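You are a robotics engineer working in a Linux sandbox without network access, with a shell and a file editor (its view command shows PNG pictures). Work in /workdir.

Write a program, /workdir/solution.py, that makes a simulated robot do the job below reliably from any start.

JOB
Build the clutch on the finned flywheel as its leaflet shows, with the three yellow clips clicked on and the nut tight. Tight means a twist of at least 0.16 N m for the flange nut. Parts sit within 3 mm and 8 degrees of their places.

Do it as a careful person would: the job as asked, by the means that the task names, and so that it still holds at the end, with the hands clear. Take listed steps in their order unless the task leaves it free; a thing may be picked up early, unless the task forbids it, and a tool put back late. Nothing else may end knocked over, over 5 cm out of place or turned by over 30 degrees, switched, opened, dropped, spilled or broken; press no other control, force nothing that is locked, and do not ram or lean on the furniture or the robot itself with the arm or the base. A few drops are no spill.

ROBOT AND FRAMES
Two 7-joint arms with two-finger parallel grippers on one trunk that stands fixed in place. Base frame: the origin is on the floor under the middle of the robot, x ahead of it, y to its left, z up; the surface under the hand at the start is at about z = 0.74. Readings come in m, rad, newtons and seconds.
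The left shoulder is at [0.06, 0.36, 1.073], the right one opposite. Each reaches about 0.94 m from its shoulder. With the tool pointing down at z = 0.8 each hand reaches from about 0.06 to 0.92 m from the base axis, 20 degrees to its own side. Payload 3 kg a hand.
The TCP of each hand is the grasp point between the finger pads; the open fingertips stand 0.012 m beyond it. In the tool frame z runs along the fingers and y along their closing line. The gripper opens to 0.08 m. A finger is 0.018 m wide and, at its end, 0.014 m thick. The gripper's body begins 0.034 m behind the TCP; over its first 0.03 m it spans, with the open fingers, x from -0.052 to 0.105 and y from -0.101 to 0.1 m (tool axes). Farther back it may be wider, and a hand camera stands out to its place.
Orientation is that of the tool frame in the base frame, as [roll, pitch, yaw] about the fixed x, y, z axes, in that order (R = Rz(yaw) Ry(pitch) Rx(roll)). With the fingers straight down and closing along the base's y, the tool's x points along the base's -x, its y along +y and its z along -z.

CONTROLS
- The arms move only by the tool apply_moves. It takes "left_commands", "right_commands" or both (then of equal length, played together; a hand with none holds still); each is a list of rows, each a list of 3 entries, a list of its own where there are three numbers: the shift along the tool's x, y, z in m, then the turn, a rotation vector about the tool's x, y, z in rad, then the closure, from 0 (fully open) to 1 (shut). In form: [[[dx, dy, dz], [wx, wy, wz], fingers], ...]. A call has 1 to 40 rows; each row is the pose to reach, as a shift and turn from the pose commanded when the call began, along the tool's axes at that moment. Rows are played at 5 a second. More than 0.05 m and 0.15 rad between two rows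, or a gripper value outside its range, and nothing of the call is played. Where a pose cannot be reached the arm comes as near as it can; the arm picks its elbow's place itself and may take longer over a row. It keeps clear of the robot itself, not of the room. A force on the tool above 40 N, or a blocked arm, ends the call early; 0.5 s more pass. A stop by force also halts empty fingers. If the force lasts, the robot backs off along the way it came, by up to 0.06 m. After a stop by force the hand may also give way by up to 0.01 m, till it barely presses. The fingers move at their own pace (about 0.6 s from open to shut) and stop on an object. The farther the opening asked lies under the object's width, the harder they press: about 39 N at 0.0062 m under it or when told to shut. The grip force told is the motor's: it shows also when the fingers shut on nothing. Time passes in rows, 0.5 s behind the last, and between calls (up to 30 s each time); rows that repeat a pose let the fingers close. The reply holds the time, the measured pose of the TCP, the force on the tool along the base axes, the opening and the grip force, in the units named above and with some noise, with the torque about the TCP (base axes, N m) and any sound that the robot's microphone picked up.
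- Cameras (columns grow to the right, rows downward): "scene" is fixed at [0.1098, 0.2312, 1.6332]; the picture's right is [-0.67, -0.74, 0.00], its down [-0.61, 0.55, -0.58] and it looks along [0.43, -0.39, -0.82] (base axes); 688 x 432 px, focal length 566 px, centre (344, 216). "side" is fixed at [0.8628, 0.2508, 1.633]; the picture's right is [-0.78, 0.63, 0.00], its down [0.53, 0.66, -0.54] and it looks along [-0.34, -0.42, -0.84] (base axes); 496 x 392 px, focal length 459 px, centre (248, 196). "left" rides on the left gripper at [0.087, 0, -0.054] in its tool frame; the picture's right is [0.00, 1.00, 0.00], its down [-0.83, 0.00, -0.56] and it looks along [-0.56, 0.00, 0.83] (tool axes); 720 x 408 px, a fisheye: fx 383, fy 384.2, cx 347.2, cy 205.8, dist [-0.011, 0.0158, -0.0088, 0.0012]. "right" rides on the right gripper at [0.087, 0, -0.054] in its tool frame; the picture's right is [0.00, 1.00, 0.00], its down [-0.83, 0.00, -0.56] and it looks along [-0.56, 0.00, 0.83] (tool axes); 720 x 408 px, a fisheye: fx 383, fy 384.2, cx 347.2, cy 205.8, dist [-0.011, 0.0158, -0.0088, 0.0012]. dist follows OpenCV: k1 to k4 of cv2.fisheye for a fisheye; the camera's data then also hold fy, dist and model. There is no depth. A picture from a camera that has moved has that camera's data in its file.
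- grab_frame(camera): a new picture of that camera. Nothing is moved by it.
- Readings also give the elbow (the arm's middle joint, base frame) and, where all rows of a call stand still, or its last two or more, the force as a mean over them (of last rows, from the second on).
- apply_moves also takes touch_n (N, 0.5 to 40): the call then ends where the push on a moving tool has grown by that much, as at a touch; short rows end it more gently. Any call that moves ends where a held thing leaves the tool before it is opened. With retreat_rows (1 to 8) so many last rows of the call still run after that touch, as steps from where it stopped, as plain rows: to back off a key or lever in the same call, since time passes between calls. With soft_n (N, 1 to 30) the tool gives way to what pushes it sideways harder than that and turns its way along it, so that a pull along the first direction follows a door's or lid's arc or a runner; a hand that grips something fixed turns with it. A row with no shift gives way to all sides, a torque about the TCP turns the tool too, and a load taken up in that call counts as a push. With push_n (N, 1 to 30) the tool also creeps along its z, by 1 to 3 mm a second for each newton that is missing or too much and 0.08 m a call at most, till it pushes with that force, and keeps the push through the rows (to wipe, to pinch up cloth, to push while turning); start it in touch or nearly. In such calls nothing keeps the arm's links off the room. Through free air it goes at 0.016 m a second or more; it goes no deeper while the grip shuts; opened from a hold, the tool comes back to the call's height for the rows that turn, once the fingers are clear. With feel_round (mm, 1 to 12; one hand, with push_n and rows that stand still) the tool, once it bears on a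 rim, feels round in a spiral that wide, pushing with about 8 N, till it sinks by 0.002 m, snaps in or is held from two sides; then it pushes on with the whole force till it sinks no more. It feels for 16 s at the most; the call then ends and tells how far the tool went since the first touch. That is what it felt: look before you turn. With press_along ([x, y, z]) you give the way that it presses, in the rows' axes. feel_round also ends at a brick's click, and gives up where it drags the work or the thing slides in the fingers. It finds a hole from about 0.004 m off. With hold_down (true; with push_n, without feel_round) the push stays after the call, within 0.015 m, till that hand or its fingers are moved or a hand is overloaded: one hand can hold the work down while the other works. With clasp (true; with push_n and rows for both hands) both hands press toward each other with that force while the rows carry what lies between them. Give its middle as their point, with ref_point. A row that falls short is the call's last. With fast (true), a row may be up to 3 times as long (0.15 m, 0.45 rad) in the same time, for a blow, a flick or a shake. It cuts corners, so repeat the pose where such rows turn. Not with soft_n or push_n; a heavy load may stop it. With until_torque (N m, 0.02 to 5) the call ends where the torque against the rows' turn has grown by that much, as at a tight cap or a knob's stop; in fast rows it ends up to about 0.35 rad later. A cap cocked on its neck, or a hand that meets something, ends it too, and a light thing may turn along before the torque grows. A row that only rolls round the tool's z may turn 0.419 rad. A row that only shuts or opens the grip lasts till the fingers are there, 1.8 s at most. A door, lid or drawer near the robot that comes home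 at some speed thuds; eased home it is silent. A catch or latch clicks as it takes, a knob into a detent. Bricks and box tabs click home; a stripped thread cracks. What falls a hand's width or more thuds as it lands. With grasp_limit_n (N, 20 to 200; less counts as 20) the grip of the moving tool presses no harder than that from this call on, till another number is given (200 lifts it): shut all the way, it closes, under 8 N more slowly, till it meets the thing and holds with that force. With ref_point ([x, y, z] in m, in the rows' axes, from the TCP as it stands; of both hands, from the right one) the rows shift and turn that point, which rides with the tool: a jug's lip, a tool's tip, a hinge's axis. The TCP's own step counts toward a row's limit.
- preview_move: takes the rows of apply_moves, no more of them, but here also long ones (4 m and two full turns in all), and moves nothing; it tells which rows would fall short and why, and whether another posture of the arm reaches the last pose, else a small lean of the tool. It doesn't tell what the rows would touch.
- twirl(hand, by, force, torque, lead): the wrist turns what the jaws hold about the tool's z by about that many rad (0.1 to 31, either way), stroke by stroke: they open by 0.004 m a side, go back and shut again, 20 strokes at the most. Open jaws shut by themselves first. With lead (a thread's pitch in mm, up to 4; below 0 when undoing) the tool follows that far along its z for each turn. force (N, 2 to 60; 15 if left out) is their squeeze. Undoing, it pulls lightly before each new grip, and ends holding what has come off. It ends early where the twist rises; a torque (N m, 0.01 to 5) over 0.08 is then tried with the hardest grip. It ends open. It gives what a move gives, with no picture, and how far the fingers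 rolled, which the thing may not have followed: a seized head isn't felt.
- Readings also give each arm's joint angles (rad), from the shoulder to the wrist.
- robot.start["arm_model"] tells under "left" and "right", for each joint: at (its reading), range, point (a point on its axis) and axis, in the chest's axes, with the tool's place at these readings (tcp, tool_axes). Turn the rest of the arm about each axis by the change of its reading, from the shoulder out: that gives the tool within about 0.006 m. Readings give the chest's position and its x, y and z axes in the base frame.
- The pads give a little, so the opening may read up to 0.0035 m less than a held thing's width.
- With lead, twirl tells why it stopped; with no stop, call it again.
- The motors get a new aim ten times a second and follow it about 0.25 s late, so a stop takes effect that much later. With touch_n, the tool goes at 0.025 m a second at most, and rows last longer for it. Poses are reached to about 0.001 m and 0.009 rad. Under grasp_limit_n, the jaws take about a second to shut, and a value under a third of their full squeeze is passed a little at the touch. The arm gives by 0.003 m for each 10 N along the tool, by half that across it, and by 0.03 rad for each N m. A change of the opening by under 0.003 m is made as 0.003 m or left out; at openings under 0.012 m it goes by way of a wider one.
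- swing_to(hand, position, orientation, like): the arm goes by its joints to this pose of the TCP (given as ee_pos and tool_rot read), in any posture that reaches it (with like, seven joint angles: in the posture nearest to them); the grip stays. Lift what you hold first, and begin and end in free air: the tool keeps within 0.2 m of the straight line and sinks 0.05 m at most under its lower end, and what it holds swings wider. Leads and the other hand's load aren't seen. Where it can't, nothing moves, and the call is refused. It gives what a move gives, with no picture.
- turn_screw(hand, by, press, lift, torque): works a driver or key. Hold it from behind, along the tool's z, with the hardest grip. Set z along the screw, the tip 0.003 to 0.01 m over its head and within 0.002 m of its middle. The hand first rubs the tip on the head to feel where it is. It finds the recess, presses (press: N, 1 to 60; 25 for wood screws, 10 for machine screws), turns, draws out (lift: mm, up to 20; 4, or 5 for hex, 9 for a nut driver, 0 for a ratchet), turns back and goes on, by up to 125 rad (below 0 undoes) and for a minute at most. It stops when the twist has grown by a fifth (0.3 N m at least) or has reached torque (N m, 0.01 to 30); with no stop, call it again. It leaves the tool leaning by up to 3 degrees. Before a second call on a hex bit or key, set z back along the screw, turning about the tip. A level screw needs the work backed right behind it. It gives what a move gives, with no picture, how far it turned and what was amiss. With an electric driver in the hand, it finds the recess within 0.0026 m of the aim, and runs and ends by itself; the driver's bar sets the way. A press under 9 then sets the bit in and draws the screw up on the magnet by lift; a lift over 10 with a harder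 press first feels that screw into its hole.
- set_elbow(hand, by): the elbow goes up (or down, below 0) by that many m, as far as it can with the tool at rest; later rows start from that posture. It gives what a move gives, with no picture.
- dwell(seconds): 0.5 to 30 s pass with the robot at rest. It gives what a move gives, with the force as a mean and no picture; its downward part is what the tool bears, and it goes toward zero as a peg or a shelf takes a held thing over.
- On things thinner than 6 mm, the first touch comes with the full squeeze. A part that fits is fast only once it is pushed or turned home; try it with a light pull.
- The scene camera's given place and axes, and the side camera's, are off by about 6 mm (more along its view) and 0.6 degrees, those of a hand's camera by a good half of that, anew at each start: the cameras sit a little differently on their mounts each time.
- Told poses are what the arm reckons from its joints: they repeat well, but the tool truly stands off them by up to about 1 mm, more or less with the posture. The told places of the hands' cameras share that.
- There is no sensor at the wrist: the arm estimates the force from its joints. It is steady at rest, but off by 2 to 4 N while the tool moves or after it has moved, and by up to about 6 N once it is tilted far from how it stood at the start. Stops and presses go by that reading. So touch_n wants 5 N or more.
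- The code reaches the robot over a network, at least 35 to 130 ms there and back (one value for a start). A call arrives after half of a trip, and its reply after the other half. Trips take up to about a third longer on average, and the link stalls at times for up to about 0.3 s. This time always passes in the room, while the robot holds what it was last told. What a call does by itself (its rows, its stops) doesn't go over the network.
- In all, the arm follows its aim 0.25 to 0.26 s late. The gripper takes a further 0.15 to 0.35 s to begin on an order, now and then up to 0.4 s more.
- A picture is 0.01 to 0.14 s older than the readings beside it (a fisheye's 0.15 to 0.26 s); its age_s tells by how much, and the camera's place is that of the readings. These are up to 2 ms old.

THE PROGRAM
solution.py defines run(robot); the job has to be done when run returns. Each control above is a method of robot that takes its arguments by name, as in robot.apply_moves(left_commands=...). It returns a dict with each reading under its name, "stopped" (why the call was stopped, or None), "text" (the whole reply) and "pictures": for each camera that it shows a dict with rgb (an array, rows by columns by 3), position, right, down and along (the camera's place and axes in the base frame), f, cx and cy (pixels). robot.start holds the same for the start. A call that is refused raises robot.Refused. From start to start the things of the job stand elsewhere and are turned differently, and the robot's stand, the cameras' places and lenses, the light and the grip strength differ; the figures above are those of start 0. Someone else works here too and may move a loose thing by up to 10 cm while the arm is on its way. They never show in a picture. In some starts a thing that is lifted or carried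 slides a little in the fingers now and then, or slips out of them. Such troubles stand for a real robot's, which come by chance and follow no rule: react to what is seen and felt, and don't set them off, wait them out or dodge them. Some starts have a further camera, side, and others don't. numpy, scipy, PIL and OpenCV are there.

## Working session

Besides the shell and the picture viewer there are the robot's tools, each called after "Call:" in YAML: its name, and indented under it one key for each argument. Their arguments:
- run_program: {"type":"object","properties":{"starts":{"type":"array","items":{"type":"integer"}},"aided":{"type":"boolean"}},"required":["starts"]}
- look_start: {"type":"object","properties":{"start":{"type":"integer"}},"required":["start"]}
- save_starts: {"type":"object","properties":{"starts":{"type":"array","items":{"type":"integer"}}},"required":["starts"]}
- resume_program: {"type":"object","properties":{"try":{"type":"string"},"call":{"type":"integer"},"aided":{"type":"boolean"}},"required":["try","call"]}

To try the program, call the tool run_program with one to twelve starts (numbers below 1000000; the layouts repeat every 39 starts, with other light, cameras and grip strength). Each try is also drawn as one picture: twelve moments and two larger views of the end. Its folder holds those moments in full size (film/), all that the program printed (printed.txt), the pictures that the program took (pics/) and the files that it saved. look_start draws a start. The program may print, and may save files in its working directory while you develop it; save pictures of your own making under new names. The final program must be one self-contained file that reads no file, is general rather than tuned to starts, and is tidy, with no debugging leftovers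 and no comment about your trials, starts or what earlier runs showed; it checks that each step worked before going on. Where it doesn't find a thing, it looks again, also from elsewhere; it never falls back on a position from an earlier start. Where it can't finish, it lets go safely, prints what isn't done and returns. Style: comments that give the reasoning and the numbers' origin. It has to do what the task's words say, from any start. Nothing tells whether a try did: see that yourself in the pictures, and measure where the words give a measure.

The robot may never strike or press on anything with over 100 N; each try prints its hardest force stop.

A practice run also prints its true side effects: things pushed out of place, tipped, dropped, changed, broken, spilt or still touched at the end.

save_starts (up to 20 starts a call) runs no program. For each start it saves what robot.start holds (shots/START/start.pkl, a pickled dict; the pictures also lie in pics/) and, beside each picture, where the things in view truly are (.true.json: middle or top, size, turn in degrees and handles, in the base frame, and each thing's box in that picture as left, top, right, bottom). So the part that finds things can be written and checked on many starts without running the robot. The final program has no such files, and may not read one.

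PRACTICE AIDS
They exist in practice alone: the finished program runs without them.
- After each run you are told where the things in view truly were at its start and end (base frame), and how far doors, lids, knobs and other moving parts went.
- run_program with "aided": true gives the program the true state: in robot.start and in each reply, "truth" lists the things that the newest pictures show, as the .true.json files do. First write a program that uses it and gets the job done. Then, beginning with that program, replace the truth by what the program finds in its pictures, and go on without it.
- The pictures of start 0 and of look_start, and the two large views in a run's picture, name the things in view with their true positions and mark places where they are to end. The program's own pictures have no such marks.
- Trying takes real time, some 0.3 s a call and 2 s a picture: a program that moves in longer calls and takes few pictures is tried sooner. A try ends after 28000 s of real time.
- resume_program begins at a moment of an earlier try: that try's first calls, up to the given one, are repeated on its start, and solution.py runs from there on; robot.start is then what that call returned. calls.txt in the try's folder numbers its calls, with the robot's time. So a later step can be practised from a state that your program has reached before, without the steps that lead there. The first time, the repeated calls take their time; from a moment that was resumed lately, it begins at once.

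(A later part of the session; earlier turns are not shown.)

Call:
run_program:
  starts: [113,115,116,126,130,133,135,136,138,141,144,146]

```text
start 113: the program ran to its end; ended at 1378 s after 1101 calls; force stops 0; side effects: none; picture: runs/048_start113/film.png
truly, at the start (base frame, m): finned flywheel middle [0.64, -0.267, 0.776], turned 51.0 degrees; copper shim middle [0.745, 0.036, 0.756], turned -90.0 degrees; clutch shoe middle [0.783, -0.137, 0.746], turned -146.0 degrees; copper shim middle [0.745, -0.01, 0.756], turned -90.0 degrees; clutch shoe middle [0.663, -0.106, 0.746], turned -151.0 degrees; copper shim middle [0.745, -0.056, 0.756], turned -90.0 degrees; clutch shoe middle [0.677, -0.028, 0.746], turned 131.0 degrees; bronze bush middle [0.87, -0.192, 0.756], turned 16.0 degrees; clutch drum middle [0.847, -0.496, 0.76], turned -104.0 degrees; pivot clip middle [0.773, -0.363, 0.744], turned -7.0 degrees; pivot clip middle [0.807, -0.196, 0.744], turned -123.0 degrees; pivot clip middle [0.814, -0.296, 0.744], turned -58.0 degrees; flange nut middle [0.891, -0.113, 0.747], turned -147.0 degrees; valve cap middle [0.745, 0.231, 0.751], turned -90.0 degrees; valve cap middle [0.745, 0.303, 0.751], turned -90.0 degrees; inlet strainer middle [0.83, 0.27, 0.766], turned -90.0 degrees
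truly, at the end (base frame, m): finned flywheel middle [0.642, -0.266, 0.776], turned 51.0 degrees; copper shim middle [0.638, -0.291, 0.761], turned 15.0 degrees; clutch shoe middle [0.653, -0.285, 0.768], turned -97.0 degrees; copper shim middle [0.622, -0.25, 0.761], turned -128.0 degrees; clutch shoe middle [0.619, -0.265, 0.768], turned 140.0 degrees; copper shim middle [0.666, -0.256, 0.761], turned -120.0 degrees; clutch shoe middle [0.654, -0.246, 0.768], turned 20.0 degrees; bronze bush middle [0.642, -0.265, 0.786], turned 40.0 degrees; clutch drum middle [0.642, -0.265, 0.782], turned -69.0 degrees; pivot clip middle [0.665, -0.256, 0.778], turned -137.0 degrees; pivot clip middle [0.638, -0.291, 0.778], turned -57.0 degrees; pivot clip middle [0.622, -0.25, 0.778], turned -127.0 degrees; flange nut middle [0.578, -0.178, 0.751], turned -27.0 degrees
Setback 1: the shim has left the fingers.
Setback 2: the shim has left the fingers.
Setback 3: the shoe is not where it was.
Setback 4: the shoe has left the fingers.
Setback 5: the nut has left the fingers.
Setback 6: a nut was not to be seen on the table.
Setback 7: a nut was not to be seen on the table.
Given up, as a nut was not to be seen on the table. Not done: 1 x nut.

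start 115: the program ran to its end; ended at 677 s after 522 calls; force stops 0; side effects: none; picture: runs/048_start115/film.png
truly, at the start (base frame, m): finned flywheel middle [0.425, -0.024, 0.776], turned -128.0 degrees; copper shim middle [0.595, 0.086, 0.756], turned -90.0 degrees; clutch shoe middle [0.725, -0.154, 0.746], turned -137.0 degrees; copper shim middle [0.595, 0.04, 0.756], turned -90.0 degrees; clutch shoe middle [0.649, -0.123, 0.746], turned 168.0 degrees; copper shim middle [0.595, -0.006, 0.756], turned -90.0 degrees; clutch shoe middle [0.767, 0.095, 0.746], turned -3.0 degrees; bronze bush middle [0.665, -0.366, 0.756], turned 166.0 degrees; clutch drum middle [0.688, -0.262, 0.76], turned 37.0 degrees; pivot clip middle [0.676, 0.026, 0.744], turned 126.0 degrees; pivot clip middle [0.772, -0.347, 0.744], turned -148.0 degrees; pivot clip middle [0.689, -0.064, 0.744], turned 26.0 degrees; flange nut middle [0.544, -0.14, 0.747], turned -178.0 degrees; valve cap middle [0.595, 0.281, 0.751], turned -90.0 degrees; inlet strainer middle [0.68, 0.32, 0.766], turned -90.0 degrees; valve cap middle [0.595, 0.353, 0.751], turned -90.0 degrees
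truly, at the end (base frame, m): finned flywheel middle [0.432, -0.022, 0.776], turned -142.0 degrees; clutch shoe middle [0.454, -0.028, 0.768], turned -52.0 degrees; copper shim middle [0.447, -0.042, 0.761], turned 37.0 degrees; clutch shoe middle [0.416, -0.038, 0.768], turned -171.0 degrees; copper shim middle [0.407, -0.026, 0.761], turned -81.0 degrees; clutch shoe middle [0.426, -0.001, 0.768], turned 68.0 degrees; bronze bush middle [0.432, -0.022, 0.786], turned 150.0 degrees; clutch drum middle [0.433, -0.022, 0.782], turned 37.0 degrees; pivot clip middle [0.407, -0.026, 0.778], turned 102.0 degrees; pivot clip middle [0.441, 0.001, 0.778], turned 65.0 degrees; pivot clip middle [0.448, -0.042, 0.778], turned 123.0 degrees; flange nut middle [0.432, -0.022, 0.809], turned -90.0 degrees; valve cap middle [0.595, 0.353, 0.751], turned -90.0 degrees; valve cap middle [0.595, 0.425, 0.751], turned -90.0 degrees; valve cap middle [0.595, 0.281, 0.751], turned -90.0 degrees; inlet strainer middle [0.68, 0.32, 0.766], turned -90.0 degrees
The clutch is built.

start 116: the program ran to its end; ended at 905 s after 666 calls; force stops 0; side effects: none; picture: runs/048_start116/film.png
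truly, at the start (base frame, m): finned flywheel middle [0.456, -0.062, 0.776], turned -37.0 degrees; copper shim middle [0.595, 0.086, 0.756], turned -90.0 degrees; clutch shoe middle [0.573, -0.159, 0.746], turned 55.0 degrees; copper shim middle [0.595, 0.04, 0.756], turned -90.0 degrees; clutch shoe middle [0.636, 0.216, 0.746], turned 77.0 degrees; copper shim middle [0.59, 0.008, 0.747], turned -90.0 degrees; clutch shoe middle [0.695, -0.06, 0.746], turned 145.0 degrees; bronze bush middle [0.649, -0.239, 0.756], turned 24.0 degrees; clutch drum middle [0.382, -0.236, 0.76], turned 100.0 degrees; pivot clip middle [0.771, -0.184, 0.744], turned 15.0 degrees; pivot clip middle [0.697, -0.305, 0.744], turned 102.0 degrees; pivot clip middle [0.524, -0.432, 0.744], turned -3.0 degrees; flange nut middle [0.564, -0.377, 0.747], turned -2.0 degrees; valve cap middle [0.595, 0.281, 0.751], turned -90.0 degrees; valve cap middle [0.595, 0.353, 0.751], turned -90.0 degrees; inlet strainer middle [0.68, 0.32, 0.766], turned -90.0 degrees
truly, at the end (base frame, m): finned flywheel middle [0.47, -0.065, 0.776], turned -60.0 degrees; copper shim middle [0.47, -0.09, 0.761], turned 5.0 degrees; clutch shoe middle [0.479, -0.044, 0.768], turned 30.0 degrees; clutch shoe middle [0.484, -0.083, 0.768], turned -91.0 degrees; clutch shoe middle [0.447, -0.067, 0.768], turned 150.0 degrees; bronze bush middle [0.47, -0.065, 0.786], turned 24.0 degrees; clutch drum middle [0.471, -0.065, 0.782], turned 59.0 degrees; flange nut middle [0.47, -0.065, 0.809], turned -165.0 degrees; valve cap middle [0.595, 0.353, 0.751], turned -90.0 degrees; valve cap middle [0.595, 0.425, 0.751], turned -90.0 degrees; valve cap middle [0.595, 0.281, 0.751], turned -90.0 degrees; inlet strainer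 middle [0.68, 0.32, 0.766], turned -90.0 degrees; sealing ring middle [0.68, 0.415, 0.757], turned -90.0 degrees
Setback 1: the shoe is not where it was.
Setback 2: the jaws closed to 0.0 mm on the shoe.
Setback 3: the clip has left the fingers.
The clutch is built.

start 126: the program ran to its end; ended at 1692 s after 1317 calls; force stops 0; side effects: none; picture: runs/048_start126/film.png
truly, at the start (base frame, m): finned flywheel middle [0.784, -0.006, 0.776], turned 155.0 degrees; copper shim middle [0.645, 0.086, 0.756], turned -90.0 degrees; clutch shoe middle [0.501, -0.026, 0.746], turned -177.0 degrees; copper shim middle [0.645, 0.04, 0.756], turned -90.0 degrees; clutch shoe middle [0.714, 0.198, 0.746], turned 178.0 degrees; copper shim middle [0.645, -0.006, 0.756], turned -90.0 degrees; clutch shoe middle [0.575, 0.118, 0.746], turned -118.0 degrees; bronze bush middle [0.751, -0.313, 0.756], turned -3.0 degrees; clutch drum middle [0.6, -0.371, 0.76], turned -106.0 degrees; pivot clip middle [0.81, -0.298, 0.744], turned 117.0 degrees; pivot clip middle [0.63, -0.157, 0.744], turned 58.0 degrees; pivot clip middle [0.514, -0.25, 0.744], turned -86.0 degrees; flange nut middle [0.629, -0.104, 0.747], turned 101.0 degrees; valve cap middle [0.645, 0.281, 0.751], turned -90.0 degrees; valve cap middle [0.645, 0.353, 0.751], turned -90.0 degrees; inlet strainer middle [0.73, 0.32, 0.766], turned -90.0 degrees
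truly, at the end (base frame, m): finned flywheel middle [0.727, -0.059, 0.776], turned 166.0 degrees; copper shim middle [0.721, -0.084, 0.761], turned -15.0 degrees; clutch shoe middle [0.705, -0.057, 0.768], turned 137.0 degrees; copper shim middle [0.709, -0.041, 0.761], turned -134.0 degrees; clutch shoe middle [0.74, -0.041, 0.768], turned 17.0 degrees; copper shim middle [0.751, -0.052, 0.761], turned 110.0 degrees; clutch shoe middle [0.736, -0.08, 0.768], turned -105.0 degrees; bronze bush middle [0.727, -0.059, 0.786], turned 22.0 degrees; clutch drum middle [0.728, -0.059, 0.782], turned -74.0 degrees; pivot clip middle [0.709, -0.041, 0.778], turned 69.0 degrees; pivot clip middle [0.752, -0.052, 0.778], turned 176.0 degrees; flange nut middle [0.648, -0.111, 0.751], turned 51.0 degrees; valve cap middle [0.645, 0.353, 0.751], turned -90.0 degrees; valve cap middle [0.645, 0.425, 0.751], turned -90.0 degrees; valve cap middle [0.645, 0.281, 0.751], turned -90.0 degrees
Putting it back, as the shoe has slid in the fingers.
Setback 1: the clip has left the fingers.
Putting it back, as the nut has slid in the fingers.
Setback 2: the nut has left the fingers.
Setback 3: a nut was not to be seen on the table.
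Setback 4: a nut was not to be seen on the table.
Setback 5: a nut was not to be seen on the table.
Setback 6: the right hand did not get where it was sent.
Setback 7: a nut was not to be seen on the table.
Given up, as a nut was not to be seen on the table. Not done: 1 x nut.

start 130: the program ran to its end; ended at 878 s after 677 calls; force stops 0; side effects: none; picture: runs/048_start130/film.png
truly, at the start (base frame, m): finned flywheel middle [0.487, -0.302, 0.776], turned -134.0 degrees; copper shim middle [0.645, 0.086, 0.756], turned -90.0 degrees; clutch shoe middle [0.817, 0.031, 0.746], turned -167.0 degrees; copper shim middle [0.645, 0.04, 0.756], turned -90.0 degrees; clutch shoe middle [0.582, 0.08, 0.746], turned -24.0 degrees; copper shim middle [0.65, 0.006, 0.751], turned -92.0 degrees; clutch shoe middle [0.747, 0.195, 0.746], turned 24.0 degrees; bronze bush middle [0.764, 0.093, 0.756], turned -61.0 degrees; clutch drum middle [0.528, -0.111, 0.76], turned -109.0 degrees; pivot clip middle [0.531, 0.007, 0.744], turned 125.0 degrees; pivot clip middle [0.844, -0.15, 0.744], turned 35.0 degrees; pivot clip middle [0.656, -0.466, 0.744], turned 61.0 degrees; flange nut middle [0.723, -0.273, 0.747], turned 40.0 degrees; valve cap middle [0.645, 0.281, 0.751], turned -90.0 degrees; inlet strainer middle [0.73, 0.32, 0.766], turned -90.0 degrees; valve cap middle [0.645, 0.353, 0.751], turned -90.0 degrees
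truly, at the end (base frame, m): finned flywheel middle [0.491, -0.306, 0.776], turned -150.0 degrees; copper shim middle [0.504, -0.328, 0.761], turned 31.0 degrees; clutch shoe middle [0.473, -0.32, 0.768], turned -178.0 degrees; clutch shoe middle [0.487, -0.283, 0.768], turned 62.0 degrees; clutch shoe middle [0.512, -0.315, 0.768], turned -60.0 degrees; bronze bush middle [0.49, -0.306, 0.786], turned 159.0 degrees; clutch drum middle [0.491, -0.306, 0.782], turned -150.0 degrees; flange nut middle [0.491, -0.306, 0.809], turned -62.0 degrees; valve cap middle [0.645, 0.353, 0.751], turned -90.0 degrees; valve cap middle [0.645, 0.425, 0.751], turned -90.0 degrees; valve cap middle [0.645, 0.281, 0.751], turned -90.0 degrees
Putting it back, as the shoe has slid in the fingers.
The clutch is built.

start 133: the program ran to its end; ended at 827 s after 621 calls; force stops 0; side effects: none; picture: runs/048_start133/film.png
truly, at the start (base frame, m): finned flywheel middle [0.624, -0.105, 0.776], turned 78.0 degrees; copper shim middle [0.695, 0.086, 0.756], turned -90.0 degrees; clutch shoe middle [0.602, 0.03, 0.746], turned 125.0 degrees; copper shim middle [0.697, 0.054, 0.747], turned -90.0 degrees; clutch shoe middle [0.628, 0.128, 0.746], turned 78.0 degrees; copper shim middle [0.696, 0.009, 0.747], turned -82.0 degrees; clutch shoe middle [0.634, -0.209, 0.746], turned 95.0 degrees; bronze bush middle [0.735, -0.262, 0.756], turned -123.0 degrees; clutch drum middle [0.873, -0.415, 0.76], turned 120.0 degrees; pivot clip middle [0.686, -0.301, 0.744], turned 28.0 degrees; pivot clip middle [0.841, -0.094, 0.744], turned -50.0 degrees; pivot clip middle [0.769, -0.175, 0.744], turned -69.0 degrees; flange nut middle [0.663, -0.365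, 0.747], turned 90.0 degrees; valve cap middle [0.695, 0.281, 0.751], turned -90.0 degrees
truly, at the end (base frame, m): finned flywheel middle [0.632, -0.109, 0.776], turned 68.0 degrees; copper shim middle [0.653, -0.093, 0.761], turned 111.0 degrees; clutch shoe middle [0.648, -0.125, 0.768], turned -81.0 degrees; clutch shoe middle [0.638, -0.087, 0.768], turned 39.0 degrees; copper shim middle [0.609, -0.099, 0.761], turned -180.0 degrees; clutch shoe middle [0.611, -0.115, 0.768], turned 159.0 degrees; bronze bush middle [0.632, -0.109, 0.786], turned -123.0 degrees; clutch drum middle [0.633, -0.109, 0.782], turned 128.0 degrees; pivot clip middle [0.635, -0.134, 0.778], turned 121.0 degrees; pivot clip middle [0.652, -0.093, 0.778], turned 126.0 degrees; pivot clip middle [0.608, -0.099, 0.778], turned -127.0 degrees; flange nut middle [0.632, -0.109, 0.811], turned 124.0 degrees; valve cap middle [0.695, 0.353, 0.751], turned -90.0 degrees; valve cap middle [0.695, 0.425, 0.751], turned -90.0 degrees; valve cap middle [0.695, 0.281, 0.751], turned -90.0 degrees
Setback 1: the shim has left the fingers.
The clutch is built.

start 135: the program ran to its end; ended at 658 s after 503 calls; force stops 0; side effects: none; picture: runs/048_start135/film.png
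truly, at the start (base frame, m): finned flywheel middle [0.564, -0.081, 0.776], turned 23.0 degrees; copper shim middle [0.695, 0.086, 0.756], turned -90.0 degrees; clutch shoe middle [0.866, -0.159, 0.746], turned -159.0 degrees; copper shim middle [0.691, 0.029, 0.751], turned -96.0 degrees; clutch shoe middle [0.589, 0.115, 0.746], turned -10.0 degrees; copper shim middle [0.695, -0.006, 0.756], turned -90.0 degrees; clutch shoe middle [0.861, 0.09, 0.746], turned -175.0 degrees; bronze bush middle [0.746, -0.313, 0.756], turned 180.0 degrees; clutch drum middle [0.581, -0.298, 0.76], turned -108.0 degrees; pivot clip middle [0.668, -0.159, 0.744], turned -108.0 degrees; pivot clip middle [0.738, -0.106, 0.744], turned 30.0 degrees; pivot clip middle [0.657, -0.393, 0.744], turned 5.0 degrees; flange nut middle [0.722, -0.414, 0.747], turned -140.0 degrees; valve cap middle [0.695, 0.281, 0.751], turned -90.0 degrees; valve cap middle [0.695, 0.353, 0.751], turned -90.0 degrees; inlet strainer middle [0.78, 0.32, 0.766], turned -90.0 degrees
truly, at the end (base frame, m): finned flywheel middle [0.564, -0.081, 0.776], turned 23.0 degrees; copper shim middle [0.549, -0.102, 0.761], turned -36.0 degrees; clutch shoe middle [0.564, -0.104, 0.768], turned -127.0 degrees; copper shim middle [0.589, -0.084, 0.761], turned -31.0 degrees; clutch shoe middle [0.543, -0.07, 0.768], turned 113.0 degrees; copper shim middle [0.553, -0.058, 0.761], turned -156.0 degrees; clutch shoe middle [0.861, 0.09, 0.746], turned -175.0 degrees; bronze bush middle [0.746, -0.313, 0.756], turned 180.0 degrees; clutch drum middle [0.581, -0.298, 0.76], turned -108.0 degrees; pivot clip middle [0.668, -0.159, 0.744], turned -108.0 degrees; pivot clip middle [0.738, -0.106, 0.744], turned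 30.0 degrees; pivot clip middle [0.657, -0.393, 0.744], turned 5.0 degrees; flange nut middle [0.722, -0.414, 0.747], turned -140.0 degrees; valve cap middle [0.695, 0.353, 0.751], turned -90.0 degrees; valve cap middle [0.695, 0.425, 0.751], turned -90.0 degrees; valve cap middle [0.695, 0.281, 0.751], turned -90.0 degrees
Setback 1: no hand can get at the shoe.
Setback 2: no hand can get at the shoe.
Setback 3: no hand can get at the shoe.
Setback 4: no hand can get at the shoe.
Setback 5: no hand can get at the shoe.
Setback 6: no hand can get at the shoe.
Setback 7: no hand can get at the shoe.
Given up, as no hand can get at the shoe. Not done: 1 x shoe, 3 x clip, 1 x bush, 1 x drum, 1 x nut.

start 136: the program ran to its end; ended at 1169 s after 837 calls; force stops 0; side effects: none; picture: runs/048_start136/film.png
truly, at the start (base frame, m): finned flywheel middle [0.751, 0.176, 0.776], turned -104.0 degrees; copper shim middle [0.595, 0.086, 0.756], turned -90.0 degrees; clutch shoe middle [0.598, -0.095, 0.746], turned -165.0 degrees; copper shim middle [0.595, 0.04, 0.756], turned -90.0 degrees; clutch shoe middle [0.753, -0.096, 0.746], turned -173.0 degrees; copper shim middle [0.599, 0.008, 0.747], turned -88.0 degrees; clutch shoe middle [0.453, 0.094, 0.746], turned -174.0 degrees; bronze bush middle [0.487, -0.101, 0.756], turned 112.0 degrees; clutch drum middle [0.686, -0.408, 0.76], turned 112.0 degrees; pivot clip middle [0.735, -0.208, 0.744], turned 54.0 degrees; pivot clip middle [0.52, -0.007, 0.744], turned -77.0 degrees; pivot clip middle [0.608, -0.27, 0.744], turned 115.0 degrees; flange nut middle [0.68, -0.096, 0.747], turned 14.0 degrees; valve cap middle [0.595, 0.281, 0.751], turned -90.0 degrees; valve cap middle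 [0.595, 0.353, 0.751], turned -90.0 degrees; valve cap middle [0.595, 0.425, 0.751], turned -90.0 degrees
truly, at the end (base frame, m): finned flywheel middle [0.724, 0.146, 0.776], turned -105.0 degrees; clutch shoe middle [0.745, 0.155, 0.768], turned -15.0 degrees; clutch shoe middle [0.721, 0.123, 0.768], turned -135.0 degrees; clutch shoe middle [0.705, 0.16, 0.768], turned 106.0 degrees; bronze bush middle [0.723, 0.146, 0.786], turned 132.0 degrees; clutch drum middle [0.724, 0.146, 0.782], turned -162.0 degrees; pivot clip middle [0.748, 0.14, 0.778], turned -68.0 degrees; flange nut middle [0.724, 0.146, 0.809], turned 61.0 degrees; valve cap middle [0.595, 0.353, 0.751], turned -90.0 degrees; valve cap middle [0.595, 0.425, 0.751], turned -90.0 degrees; valve cap middle [0.595, 0.281, 0.751], turned -90.0 degrees; inlet strainer middle [0.68, 0.32, 0.766], turned -90.0 degrees; sealing ring middle [0.68, 0.415, 0.757], turned -90.0 degrees
Setback 1: the clip has left the fingers.
Setback 2: the clip would not go on.
Setback 3: the clip has left the fingers.
The clutch is built.

start 138: the program ran to its end; ended at 888 s after 710 calls; force stops 0; side effects: none; picture: runs/048_start138/film.png
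truly, at the start (base frame, m): finned flywheel middle [0.73, -0.159, 0.776], turned -83.0 degrees; copper shim middle [0.645, 0.086, 0.756], turned -90.0 degrees; clutch shoe middle [0.653, 0.178, 0.746], turned -92.0 degrees; copper shim middle [0.645, 0.04, 0.756], turned -90.0 degrees; clutch shoe middle [0.558, -0.156, 0.746], turned -140.0 degrees; copper shim middle [0.645, -0.006, 0.756], turned -90.0 degrees; clutch shoe middle [0.556, -0.066, 0.746], turned -27.0 degrees; bronze bush middle [0.756, -0.026, 0.756], turned 177.0 degrees; clutch drum middle [0.752, -0.304, 0.76], turned -8.0 degrees; pivot clip middle [0.668, -0.408, 0.744], turned 163.0 degrees; pivot clip middle [0.486, -0.134, 0.744], turned 40.0 degrees; pivot clip middle [0.533, -0.363, 0.744], turned 8.0 degrees; flange nut middle [0.896, -0.375, 0.747], turned 41.0 degrees; valve cap middle [0.645, 0.281, 0.751], turned -90.0 degrees; inlet strainer middle [0.73, 0.32, 0.766], turned -90.0 degrees; air chamber middle [0.81, 0.32, 0.777], turned -90.0 degrees
truly, at the end (base frame, m): finned flywheel middle [0.71, -0.15, 0.776], turned -74.0 degrees; clutch shoe middle [0.723, -0.132, 0.768], turned 15.0 degrees; clutch shoe middle [0.687, -0.148, 0.768], turned 135.0 degrees; clutch shoe middle [0.719, -0.171, 0.768], turned -104.0 degrees; bronze bush middle [0.71, -0.15, 0.786], turned -171.0 degrees; clutch drum middle [0.711, -0.15, 0.782], turned -14.0 degrees; pivot clip middle [0.734, -0.143, 0.778], turned -151.0 degrees; flange nut middle [0.896, -0.375, 0.747], turned 41.0 degrees; valve cap middle [0.645, 0.353, 0.751], turned -90.0 degrees; valve cap middle [0.645, 0.425, 0.751], turned -90.0 degrees; valve cap middle [0.645, 0.281, 0.751], turned -90.0 degrees
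Setback 1: no hand can get at the nut.
Setback 2: no hand can get at the nut.
Setback 3: no hand can get at the nut.
Setback 4: no hand can get at the nut.
Setback 5: no hand can get at the nut.
Setback 6: no hand can get at the nut.
Setback 7: no hand can get at the nut.
Given up, as no hand can get at the nut. Not done: 1 x nut.

start 141: the program ran to its end; ended at 1078 s after 841 calls; force stops 0; side effects: none; picture: runs/048_start141/film.png
truly, at the start (base frame, m): finned flywheel middle [0.705, -0.188, 0.776], turned 10.0 degrees; copper shim middle [0.695, 0.086, 0.756], turned -90.0 degrees; clutch shoe middle [0.627, -0.007, 0.746], turned 31.0 degrees; copper shim middle [0.695, 0.04, 0.756], turned -90.0 degrees; clutch shoe middle [0.503, -0.017, 0.746], turned 169.0 degrees; copper shim middle [0.695, -0.006, 0.756], turned -90.0 degrees; clutch shoe middle [0.754, -0.084, 0.746], turned 39.0 degrees; bronze bush middle [0.873, -0.119, 0.756], turned -38.0 degrees; clutch drum middle [0.724, -0.447, 0.76], turned -70.0 degrees; pivot clip middle [0.711, -0.285, 0.744], turned 128.0 degrees; pivot clip middle [0.598, -0.384, 0.744], turned -130.0 degrees; pivot clip middle [0.857, -0.225, 0.744], turned 28.0 degrees; flange nut middle [0.544, -0.178, 0.747], turned 94.0 degrees; valve cap middle [0.695, 0.281, 0.751], turned -90.0 degrees; valve cap middle [0.695, 0.353, 0.751], turned -90.0 degrees; inlet strainer middle [0.78, 0.32, 0.766], turned -90.0 degrees
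truly, at the end (base frame, m): finned flywheel middle [0.716, -0.185, 0.776], turned -38.0 degrees; copper shim middle [0.726, -0.209, 0.761], turned 43.0 degrees; clutch shoe middle [0.736, -0.197, 0.768], turned -67.0 degrees; copper shim middle [0.692, -0.182, 0.761], turned -94.0 degrees; clutch shoe middle [0.697, -0.196, 0.768], turned 173.0 degrees; copper shim middle [0.732, -0.165, 0.761], turned -178.0 degrees; clutch shoe middle [0.717, -0.162, 0.768], turned 51.0 degrees; bronze bush middle [0.717, -0.185, 0.786], turned -175.0 degrees; clutch drum middle [0.717, -0.185, 0.782], turned -38.0 degrees; pivot clip middle [0.732, -0.165, 0.778], turned -90.0 degrees; pivot clip middle [0.691, -0.182, 0.778], turned -121.0 degrees; pivot clip middle [0.726, -0.209, 0.778], turned 81.0 degrees; flange nut middle [0.716, -0.185, 0.809], turned -32.0 degrees; valve cap middle [0.695, 0.353, 0.751], turned -90.0 degrees; valve cap middle [0.695, 0.425, 0.751], turned -90.0 degrees; valve cap middle [0.695, 0.281, 0.751], turned -90.0 degrees
Setback 1: the shoe would not go on.
Putting it back, as the clip has slid in the fingers.
Setback 2: the nut has left the fingers.
Setback 3: the nut has left the fingers.
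The clutch is built.

start 144: the program ran to its end; ended at 1089 s after 840 calls; force stops 0; side effects: none; picture: runs/048_start144/film.png
truly, at the start (base frame, m): finned flywheel middle [0.667, -0.178, 0.776], turned 82.0 degrees; copper shim middle [0.695, 0.036, 0.756], turned -90.0 degrees; clutch shoe middle [0.644, -0.346, 0.746], turned 64.0 degrees; copper shim middle [0.695, -0.01, 0.756], turned -90.0 degrees; clutch shoe middle [0.552, -0.059, 0.746], turned -173.0 degrees; copper shim middle [0.695, -0.056, 0.756], turned -90.0 degrees; clutch shoe middle [0.798, 0.057, 0.746], turned -19.0 degrees; bronze bush middle [0.863, -0.142, 0.756], turned 33.0 degrees; clutch drum middle [0.755, -0.422, 0.76], turned 56.0 degrees; pivot clip middle [0.84, -0.189, 0.744], turned -115.0 degrees; pivot clip middle [0.545, -0.246, 0.744], turned -87.0 degrees; pivot clip middle [0.781, -0.203, 0.744], turned -128.0 degrees; flange nut middle [0.629, -0.411, 0.747], turned 179.0 degrees; valve cap middle [0.695, 0.231, 0.751], turned -90.0 degrees; valve cap middle [0.695, 0.303, 0.751], turned -90.0 degrees; inlet strainer middle [0.78, 0.27, 0.766], turned -90.0 degrees
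truly, at the end (base frame, m): finned flywheel middle [0.68, -0.179, 0.776], turned 64.0 degrees; copper shim middle [0.702, -0.165, 0.761], turned 130.0 degrees; clutch shoe middle [0.695, -0.196, 0.768], turned -85.0 degrees; copper shim middle [0.682, -0.204, 0.761], turned 5.0 degrees; clutch shoe middle [0.658, -0.184, 0.768], turned 154.0 degrees; copper shim middle [0.658, -0.168, 0.761], turned -116.0 degrees; clutch shoe middle [0.687, -0.158, 0.768], turned 35.0 degrees; bronze bush middle [0.68, -0.179, 0.786], turned -45.0 degrees; clutch drum middle [0.68, -0.179, 0.782], turned 4.0 degrees; pivot clip middle [0.701, -0.165, 0.778], turned 86.0 degrees; pivot clip middle [0.682, -0.205, 0.778], turned -11.0 degrees; pivot clip middle [0.657, -0.168, 0.778], turned 30.0 degrees; flange nut middle [0.68, -0.179, 0.809], turned 122.0 degrees; valve cap middle [0.695, 0.375, 0.751], turned -90.0 degrees; valve cap middle [0.695, 0.303, 0.751], turned -90.0 degrees
Setback 1: the shim is not where it was.
Setback 2: the shim has left the fingers.
Setback 3: the shim has left the fingers.
Putting it back, as the drum has slid in the fingers.
The clutch is built.

start 146: the program ran to its end; ended at 698 s after 529 calls; force stops 0; side effects: none; picture: runs/048_start146/film.png
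truly, at the start (base frame, m): finned flywheel middle [0.651, -0.15, 0.776], turned 165.0 degrees; copper shim middle [0.589, 0.087, 0.756], turned -92.0 degrees; clutch shoe middle [0.76, -0.104, 0.746], turned 161.0 degrees; copper shim middle [0.592, 0.052, 0.751], turned -94.0 degrees; clutch shoe middle [0.732, -0.016, 0.746], turned -91.0 degrees; copper shim middle [0.595, -0.006, 0.756], turned -90.0 degrees; clutch shoe middle [0.465, -0.066, 0.746], turned -16.0 degrees; bronze bush middle [0.407, -0.32, 0.756], turned 40.0 degrees; clutch drum middle [0.757, -0.404, 0.76], turned 158.0 degrees; pivot clip middle [0.583, -0.443, 0.744], turned -106.0 degrees; pivot clip middle [0.525, -0.33, 0.744], turned 143.0 degrees; pivot clip middle [0.688, -0.284, 0.744], turned 52.0 degrees; flange nut middle [0.666, 0.05, 0.747], turned -58.0 degrees; valve cap middle [0.595, 0.281, 0.751], turned -90.0 degrees; valve cap middle [0.595, 0.353, 0.751], turned -90.0 degrees; inlet strainer middle [0.68, 0.32, 0.766], turned -90.0 degrees
truly, at the end (base frame, m): finned flywheel middle [0.668, -0.152, 0.776], turned 135.0 degrees; copper shim middle [0.661, -0.127, 0.761], turned -162.0 degrees; clutch shoe middle [0.689, -0.143, 0.768], turned -14.0 degrees; copper shim middle [0.65, -0.17, 0.761], turned -141.0 degrees; clutch shoe middle [0.65, -0.138, 0.768], turned 104.0 degrees; copper shim middle [0.693, -0.158, 0.761], turned 81.0 degrees; clutch shoe middle [0.665, -0.174, 0.768], turned -134.0 degrees; bronze bush middle [0.668, -0.152, 0.786], turned 32.0 degrees; clutch drum middle [0.668, -0.152, 0.782], turned -166.0 degrees; pivot clip middle [0.693, -0.159, 0.778], turned -120.0 degrees; flange nut middle [0.668, -0.152, 0.809], turned 54.0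 degrees; valve cap middle [0.595, 0.353, 0.751], turned -90.0 degrees; valve cap middle [0.595, 0.425, 0.751], turned -90.0 degrees; valve cap middle [0.595, 0.281, 0.751], turned -90.0 degrees; inlet strainer middle [0.68, 0.32, 0.766], turned -90.0 degrees; sealing ring middle [0.68, 0.415, 0.757], turned -90.0 degrees
The clutch is built.
```

```bash
cd /workdir && grep -n "mount ======== nut" runs/048_start133/log.txt; awk '/mount ======== nut/{f=1} f' runs/048_start133/log.txt | sed 's/  */ /g' | cut -c1-170 | tail -75
```

```text
764: 530   683  mount ======== nut
 559 727 . r [ 609.8 -107.6 115.2] o26.4 F [-0.6, 0.5, 0.9] Tz -0.1 e-274 swing 
 561 728 look -> pic 130 yaw 3.30 lean -0.00
 561 728 measure_flywheel -> [ 625.8 -105.7 0.7] y49.6 t0.00 m0.55
 561 728 find_on_seat -> nut [ 0.1 -0. 8.6] y-10.7 t0.01 m0.96 
 562 729 . r [ 609.8 -107.8 115.4] o30.4 F [-0.5, 0.8, 1.0] Tz -0.1 e-274 
 563 732 . r [ 625.8 -106. 87.2] o30.4 F [-2.6, 1.9, 0.1] Tz -0.12 e-269 
 564 733 . r [ 625.8 -105.9 87.3] o18.5 F [-2.4, 2.2, 0.4] Tz -0.12 e-269 
 565 736 . r [ 625.6 -106.2 86.4] o18.5 F [-2.6, 2.1, -1.0] Tz 0.18 e-155 
 566 738 . r [ 625.6 -106.2 86.4] o30.4 F [-3.0, 1.4, -1.1] Tz 0.17 e-155 
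 567 741 . r [ 626. -105.1 87.4] o30.4 F [-0.9, 2.5, -2.9] Tz -0.28 e-267 
 569 742 look -> pic 131 yaw 3.30 lean -0.00
 569 742 measure_flywheel -> [ 626.5 -106.4 1. ] y49.1 t0.00 m0.74
 569 742 find_on_seat -> nut [0. 0. 7.1] y-130.2 t0.01 m0.95 
 570 743 . r [ 626.1 -106.6 87.1] o30.4 F [0.9, 1.1, -1.6] Tz -0.27 e-267 
 571 744 . r [ 626.2 -106.6 87.2] o18.5 F [1.7, 1.1, -1.4] Tz -0.32 e-268 
 572 748 . r [ 626.2 -106.8 86.4] o18.5 F [-1.5, 0.7, -1.7] Tz 0.06 e-154 
 573 749 . r [ 626.2 -106.8 86.5] o30.4 F [-2.1, 1.4, -1.8] Tz 0.02 e-155 
 574 752 . r [ 626.4 -106.9 86.3] o30.4 F [-1.0, 0.3, -1.4] Tz -0.12 e-268 
 576 753 look -> pic 132 yaw 3.31 lean -0.00
 576 753 measure_flywheel -> [ 627.1 -106.9 1.1] y48.5 t0.00 m0.74
 576 753 find_on_seat -> nut [0. 0. 6.3] y-129.4 t0.01 m0.90 
 577 754 . r [ 627.5 -107.1 86.5] o30.4 F [-1.8, -0.4, -2.4] Tz -0.07 e-268 
 578 756 . r [ 627.6 -107. 86.4] o18.5 F [-1.9, 0.0, -2.7] Tz -0.08 e-268 
 579 759 . r [ 627.6 -107.2 85.4] o18.5 F [-1.7, 1.7, -2.3] Tz -0.06 e-152 
 580 760 . r [ 627.6 -107.2 85.3] o30.4 F [0.0, 1.9, -2.2] Tz -0.06 e-152 
 581 763 . r [ 627.4 -106.7 85.6] o30.4 F [-1.7, 1.2, -1.4] Tz -0.19 e-266 
 583 764 look -> pic 133 yaw 3.31 lean 0.00
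 583 764 measure_flywheel -> [ 628.9 -107.7 1. ] y44.9 t0.00 m0.77
 583 764 find_on_seat -> nut [-0. -0. 5.5] y-125.8 t0.00 m0.94 
 584 765 . r [ 628.7 -107.9 85.5] o30.4 F [-2.5, 0.7, -0.3] Tz -0.2 e-266 
 585 767 . r [ 628.5 -108. 85.4] o18.5 F [-1.6, 1.0, -1.4] Tz -0.12 e-266 
 586 770 . r [ 628.2 -107. 84.6] o18.5 F [-0.9, 1.1, -2.0] Tz 0.02 e-152 
 587 771 . r [ 628.2 -107. 84.6] o30.4 F [-0.7, 1.9, -2.0] Tz 0.04 e-152 
 588 774 . r [ 628.5 -107.5 85.1] o30.4 F [-3.6, -0.1, -0.7] Tz 0.07 e-270 
 590 775 look -> pic 134 yaw 3.31 lean 0.00
 590 775 measure_flywheel -> [ 629.4 -107.5 1. ] y43.5 t0.00 m0.80
 590 775 find_on_seat -> nut [0.1 0. 4.7] y-124.1 t0.00 m0.92 
 591 776 . r [ 629.7 -107.3 84.8] o30.4 F [-2.8, 1.2, -1.4] Tz 0.11 e-269 
 592 778 . r [ 629.7 -107.3 84.7] o18.5 F [-2.7, 1.1, -1.5] Tz 0.11 e-269 
 593 781 . r [ 629.7 -107.1 84. ] o18.5 F [-3.6, 1.7, -1.5] Tz 0.01 e-150 
 594 782 . r [ 629.7 -107.1 84. ] o30.4 F [-3.1, 2.3, -1.7] Tz 0.04 e-150 
 595 785 . r [ 629.2 -106. 84.5] o30.4 F [-2.8, 1.4, 0.2] Tz 0.08 e-264 
 597 786 look -> pic 135 yaw 3.31 lean -0.00
 597 786 measure_flywheel -> [ 630.4 -107.5 1. ] y40.4 t0.00 m0.76
 597 786 find_on_seat -> nut [ 0.1 -0. 3.9] y-120.9 t0.00 m0.93 
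 598 788 . r [ 631. -107.7 84.1] o30.4 F [-3.9, 2.3, 0.0] Tz 0.09 e-266 
 599 789 . r [ 630.9 -107.7 84. ] o18.5 F [-4.1, 2.5, -0.1] Tz 0.08 e-266 
 600 792 . r [ 630.7 -107.8 83.1] o18.5 F [-1.5, 0.0, -1.7] Tz -0.01 e-151 
 601 794 . r [ 630.7 -107.8 83.1] o30.4 F [-1.3, 0.0, -1.9] Tz 0.02 e-151 
 602 797 . r [ 630.6 -107.7 82.9] o30.4 F [-1.7, -0.7, 0.0] Tz 0.02 e-265 
 604 798 look -> pic 136 yaw 3.32 lean -0.00
 604 798 measure_flywheel -> [ 631.7 -108.3 1. ] y38.5 t0.00 m0.72
 604 798 find_on_seat -> nut [0.2 0. 3.2] y-118.9 t0.00 m0.92 
 605 799 . r [ 632.1 -108.1 82.7] o30.4 F [-3.2, 1.0, -1.2] Tz 0.07 e-266 
 606 800 . r [ 631.9 -107.9 83.5] o18.5 F [-1.8, -0.6, -1.5] Tz 0.06 e-267 
 607 803 . r [ 631.5 -108.4 82.4] o18.5 F [-1.4, 1.5, -1.8] Tz -0.06 e-151 
 608 805 . r [ 631.5 -108.4 82.4] o30.4 F [-2.2, 2.1, -1.6] Tz -0.09 e-152 
 609 808 . r [ 631.9 -107.9 82.2] o30.4 F [-0.9, 2.9, -1.6] Tz -0.15 e-264 
 611 809 look -> pic 137 yaw 3.31 lean 0.00
 611 809 measure_flywheel -> [ 632.4 -108.8 0.8] y37.2 t0.00 m0.78
 611 809 find_on_seat -> nut [0.2 0.1 2.3] y-117.7 t0.00 m0.92 
 612 810 . r [ 632.4 -108.5 82.4] o30.4 F [-1.0, 1.3, -0.8] Tz -0.15 e-267 
 613 812 . r [ 632.6 -108.3 82.5] o18.5 F [-1.0, 1.5, -0.7] Tz -0.14 e-267 
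 613 812 pull_tight -0.1
 614 814 . r [ 632.8 -108.5 82.3] o18.5 F [-1.9, 0.8, -2.4] Tz 0.12 e-256 {'push_n': 15, 'until_torque': 0.3} ['stopped in row 11 (right hand): the torque grew by the amo
 615 818 . r [ 632.9 -108.8 81.9] o18.5 F [-7.5, -3.0, 14.9] Tz 0.19 e-251 {'push_n': 15} 
 616 818 . r [ 633. -108.7 81.9] o18.5 F [-6.7, -3.3, 14.4] Tz 0.17 e-251 
 617 820 . r [ 633. -108.7 81.9] o18.5 F [-3.1, -1.9, 6.3] Tz 0.15 e-251 
 617 820 pull_tight -> True
 618 822 . r [ 633. -108.7 81.9] o30.4 F [-0.4, -0.1, -0.3] Tz 0.17 e-251 
 619 822 . r [ 632.9 -108.6 111.1] o30.4 F [1.4, 1.3, -1.1] Tz -0.1 e-259 
 620 823 . r [ 632.7 -108.6 116.2] o30.4 F [-0.7, 0.3, -2.3] Tz -0.07 e-259 
 620 823 PRINT The clutch is built.
 620 823 route -> (1, True)
 621 827 . r [ 379.9 -360.1 310.8] o30.4 F [-0.5, 1.5, -1.1] Tz -0.02 e-359 swing 
```

```bash
cd /workdir && for s in 113 126; do awk '/nut has left/{f=1} f' runs/048_start$s/log.txt | grep "study\|any_way\|find_fallen\|PRINT\|survey ->" | sed 's/  */ /g' | cut -c1-170 | head -40; echo; done
```

```text
 750 928 PRINT Setback 5: the nut has left the fingers.
 791 972 survey -> fw [ 638.1 -268.9 -0.5] y74.0 t0.00; 
 873 1054 survey -> fw [ 641.4 -267.6 -0.5] y80.0 t0.00; 
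 873 1054 find_fallen spots [[374.0, -149.0]]
 873 1054 study ['nut'] [ 374.2 -148.6]
 883 1073 any_way nut [ 361.9 -178.4] [ 361.8 -171.8 15. ] y125.6 t1.70 merit 0.32 m0.32
 883 1073 any_way nut [ 366.7 -191.4] [ 373.6 -194.7 9.6] y62.1 t1.96 merit 0.35 m0.35
 883 1073 any_way nut [ 374.2 -148.6] [ 387. -148.8 9.1] y53.8 t2.00 merit 0.31 m0.31
 883 1073 study -> None
 926 1155 PRINT Setback 6: a nut was not to be seen on the table.
 966 1196 survey -> fw [ 639.3 -266.9 -0.5] y84.0 t0.00; 
1048 1279 survey -> fw [ 642. -267.1 -0.5] y20.0 t0.00; 
1048 1279 find_fallen spots [[371.0, -193.0], [370.0, -360.0]]
1048 1279 study ['nut'] [ 371.2 -192.8]
1058 1297 any_way nut [ 359.4 -208.4] [ 356.8 -213.5 16.8] y-48.9 t1.51 merit 0.26 m0.26
1058 1297 any_way nut [ 354.8 -217.8] [ 358.6 -210.9 15.4] y109.6 t1.71 merit 0.28 m0.28
1058 1297 any_way nut [ 371.2 -192.8] [ 375.4 -201. 14.4] y29.6 t1.84 merit 0.18 m0.18
1058 1297 study -> None
1058 1297 study ['nut'] [ 370. -360.]
1068 1315 any_way nut [ 370.4 -382.5] [ 372.7 -376.2 10.2] y-157.3 t1.29 merit 0.29 m0.29
1068 1315 any_way nut [ 376.6 -382. ] [ 388.7 -381.4 11.1] y74.1 t1.76 merit 0.00 m0.40
1068 1315 any_way nut [ 370. -360.] [ 378.9 -361.8 11.8] y68.1 t1.83 merit 0.23 m0.23
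1068 1315 study -> None
1100 1375 PRINT Setback 7: a nut was not to be seen on the table.
1100 1375 PRINT Given up, as a nut was not to be seen on the table. Not done: 1 x nut.

 585 727 PRINT Setback 2: the nut has left the fingers.
 627 772 survey -> fw [722.5 -57.6 0.2] y74.0 t0.00; 
 694 843 survey -> fw [722.7 -57.7 0.2] y74.0 t0.00; 
 694 843 find_fallen spots [[287.0, 412.0]]
 694 843 study ['nut'] [287. 412.]
 705 867 any_way nut [287. 412.] [280.7 414.5 9.2] y-76.1 t1.42 merit 0.33 m0.33
 705 867 study -> None
 749 951 PRINT Setback 3: a nut was not to be seen on the table.
 789 995 survey -> fw [723.9 -57. 0.2] y72.0 t0.00; 
 856 1068 survey -> fw [721.2 -55.8 0.2] y8.0 t0.00; 
 856 1068 find_fallen spots [[287.0, 411.0]]
 856 1068 study ['nut'] [286.8 411.1]
 867 1092 any_way nut [286.8 411.1] [283.5 411.7 7.6] y-74.3 t1.41 merit 0.38 m0.38
 867 1092 study -> None
 900 1150 PRINT Setback 4: a nut was not to be seen on the table.
 940 1193 survey -> fw [724. -58.7 0.2] y14.0 t0.00; 
1008 1267 survey -> fw [723.7 -58.8 0.2] y14.0 t0.00; 
1008 1267 find_fallen spots []
1039 1326 PRINT Setback 5: a nut was not to be seen on the table.
1079 1371 survey -> fw [724.3 -57.1 0.2] y8.0 t0.00; 
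1146 1444 survey -> fw [725.8 -57.5 0.2] y14.0 t0.00; 
1146 1444 find_fallen spots [[288.0, 412.0]]
1146 1444 study ['nut'] [287.5 412.5]
1157 1468 any_way nut [230. 351.2] [235.5 357.5 15.5] y-20.5 t1.32 merit 0.62 m0.62
1157 1468 any_way nut [228.8 478.7] [229.4 474.5 12.1] y-14.3 t1.57 merit 0.39 m0.39
1157 1468 any_way nut [287.5 412.5] [282.9 414.4 9.3] y104.7 t1.42 merit 0.38 m0.38
1157 1468 study -> nut [235.5 357.5 15.5] y-20.5 t1.32 ax [-0.68 -0.69 0.25] 
1164 1491 PRINT Setback 6: the right hand did not get where it was sent.
1204 1535 survey -> fw [726.9 -57.5 0.2] y74.0 t0.00; 
1272 1607 survey -> fw [724.2 -57.3 0.2] y10.0 t0.00; 
1272 1607 find_fallen spots [[287.0, 412.0]]
1272 1607 study ['nut'] [287. 412.]
1283 1631 any_way nut [287. 412.] [283.3 411.5 7.2] y101.2 t1.41 merit 0.38 m0.38
1283 1631 study -> None
1315 1688 PRINT Setback 7: a nut was not to be seen on the table.
1315 1688 PRINT Given up, as a nut was not to be seen on the table. Not done: 1 x nut.
```

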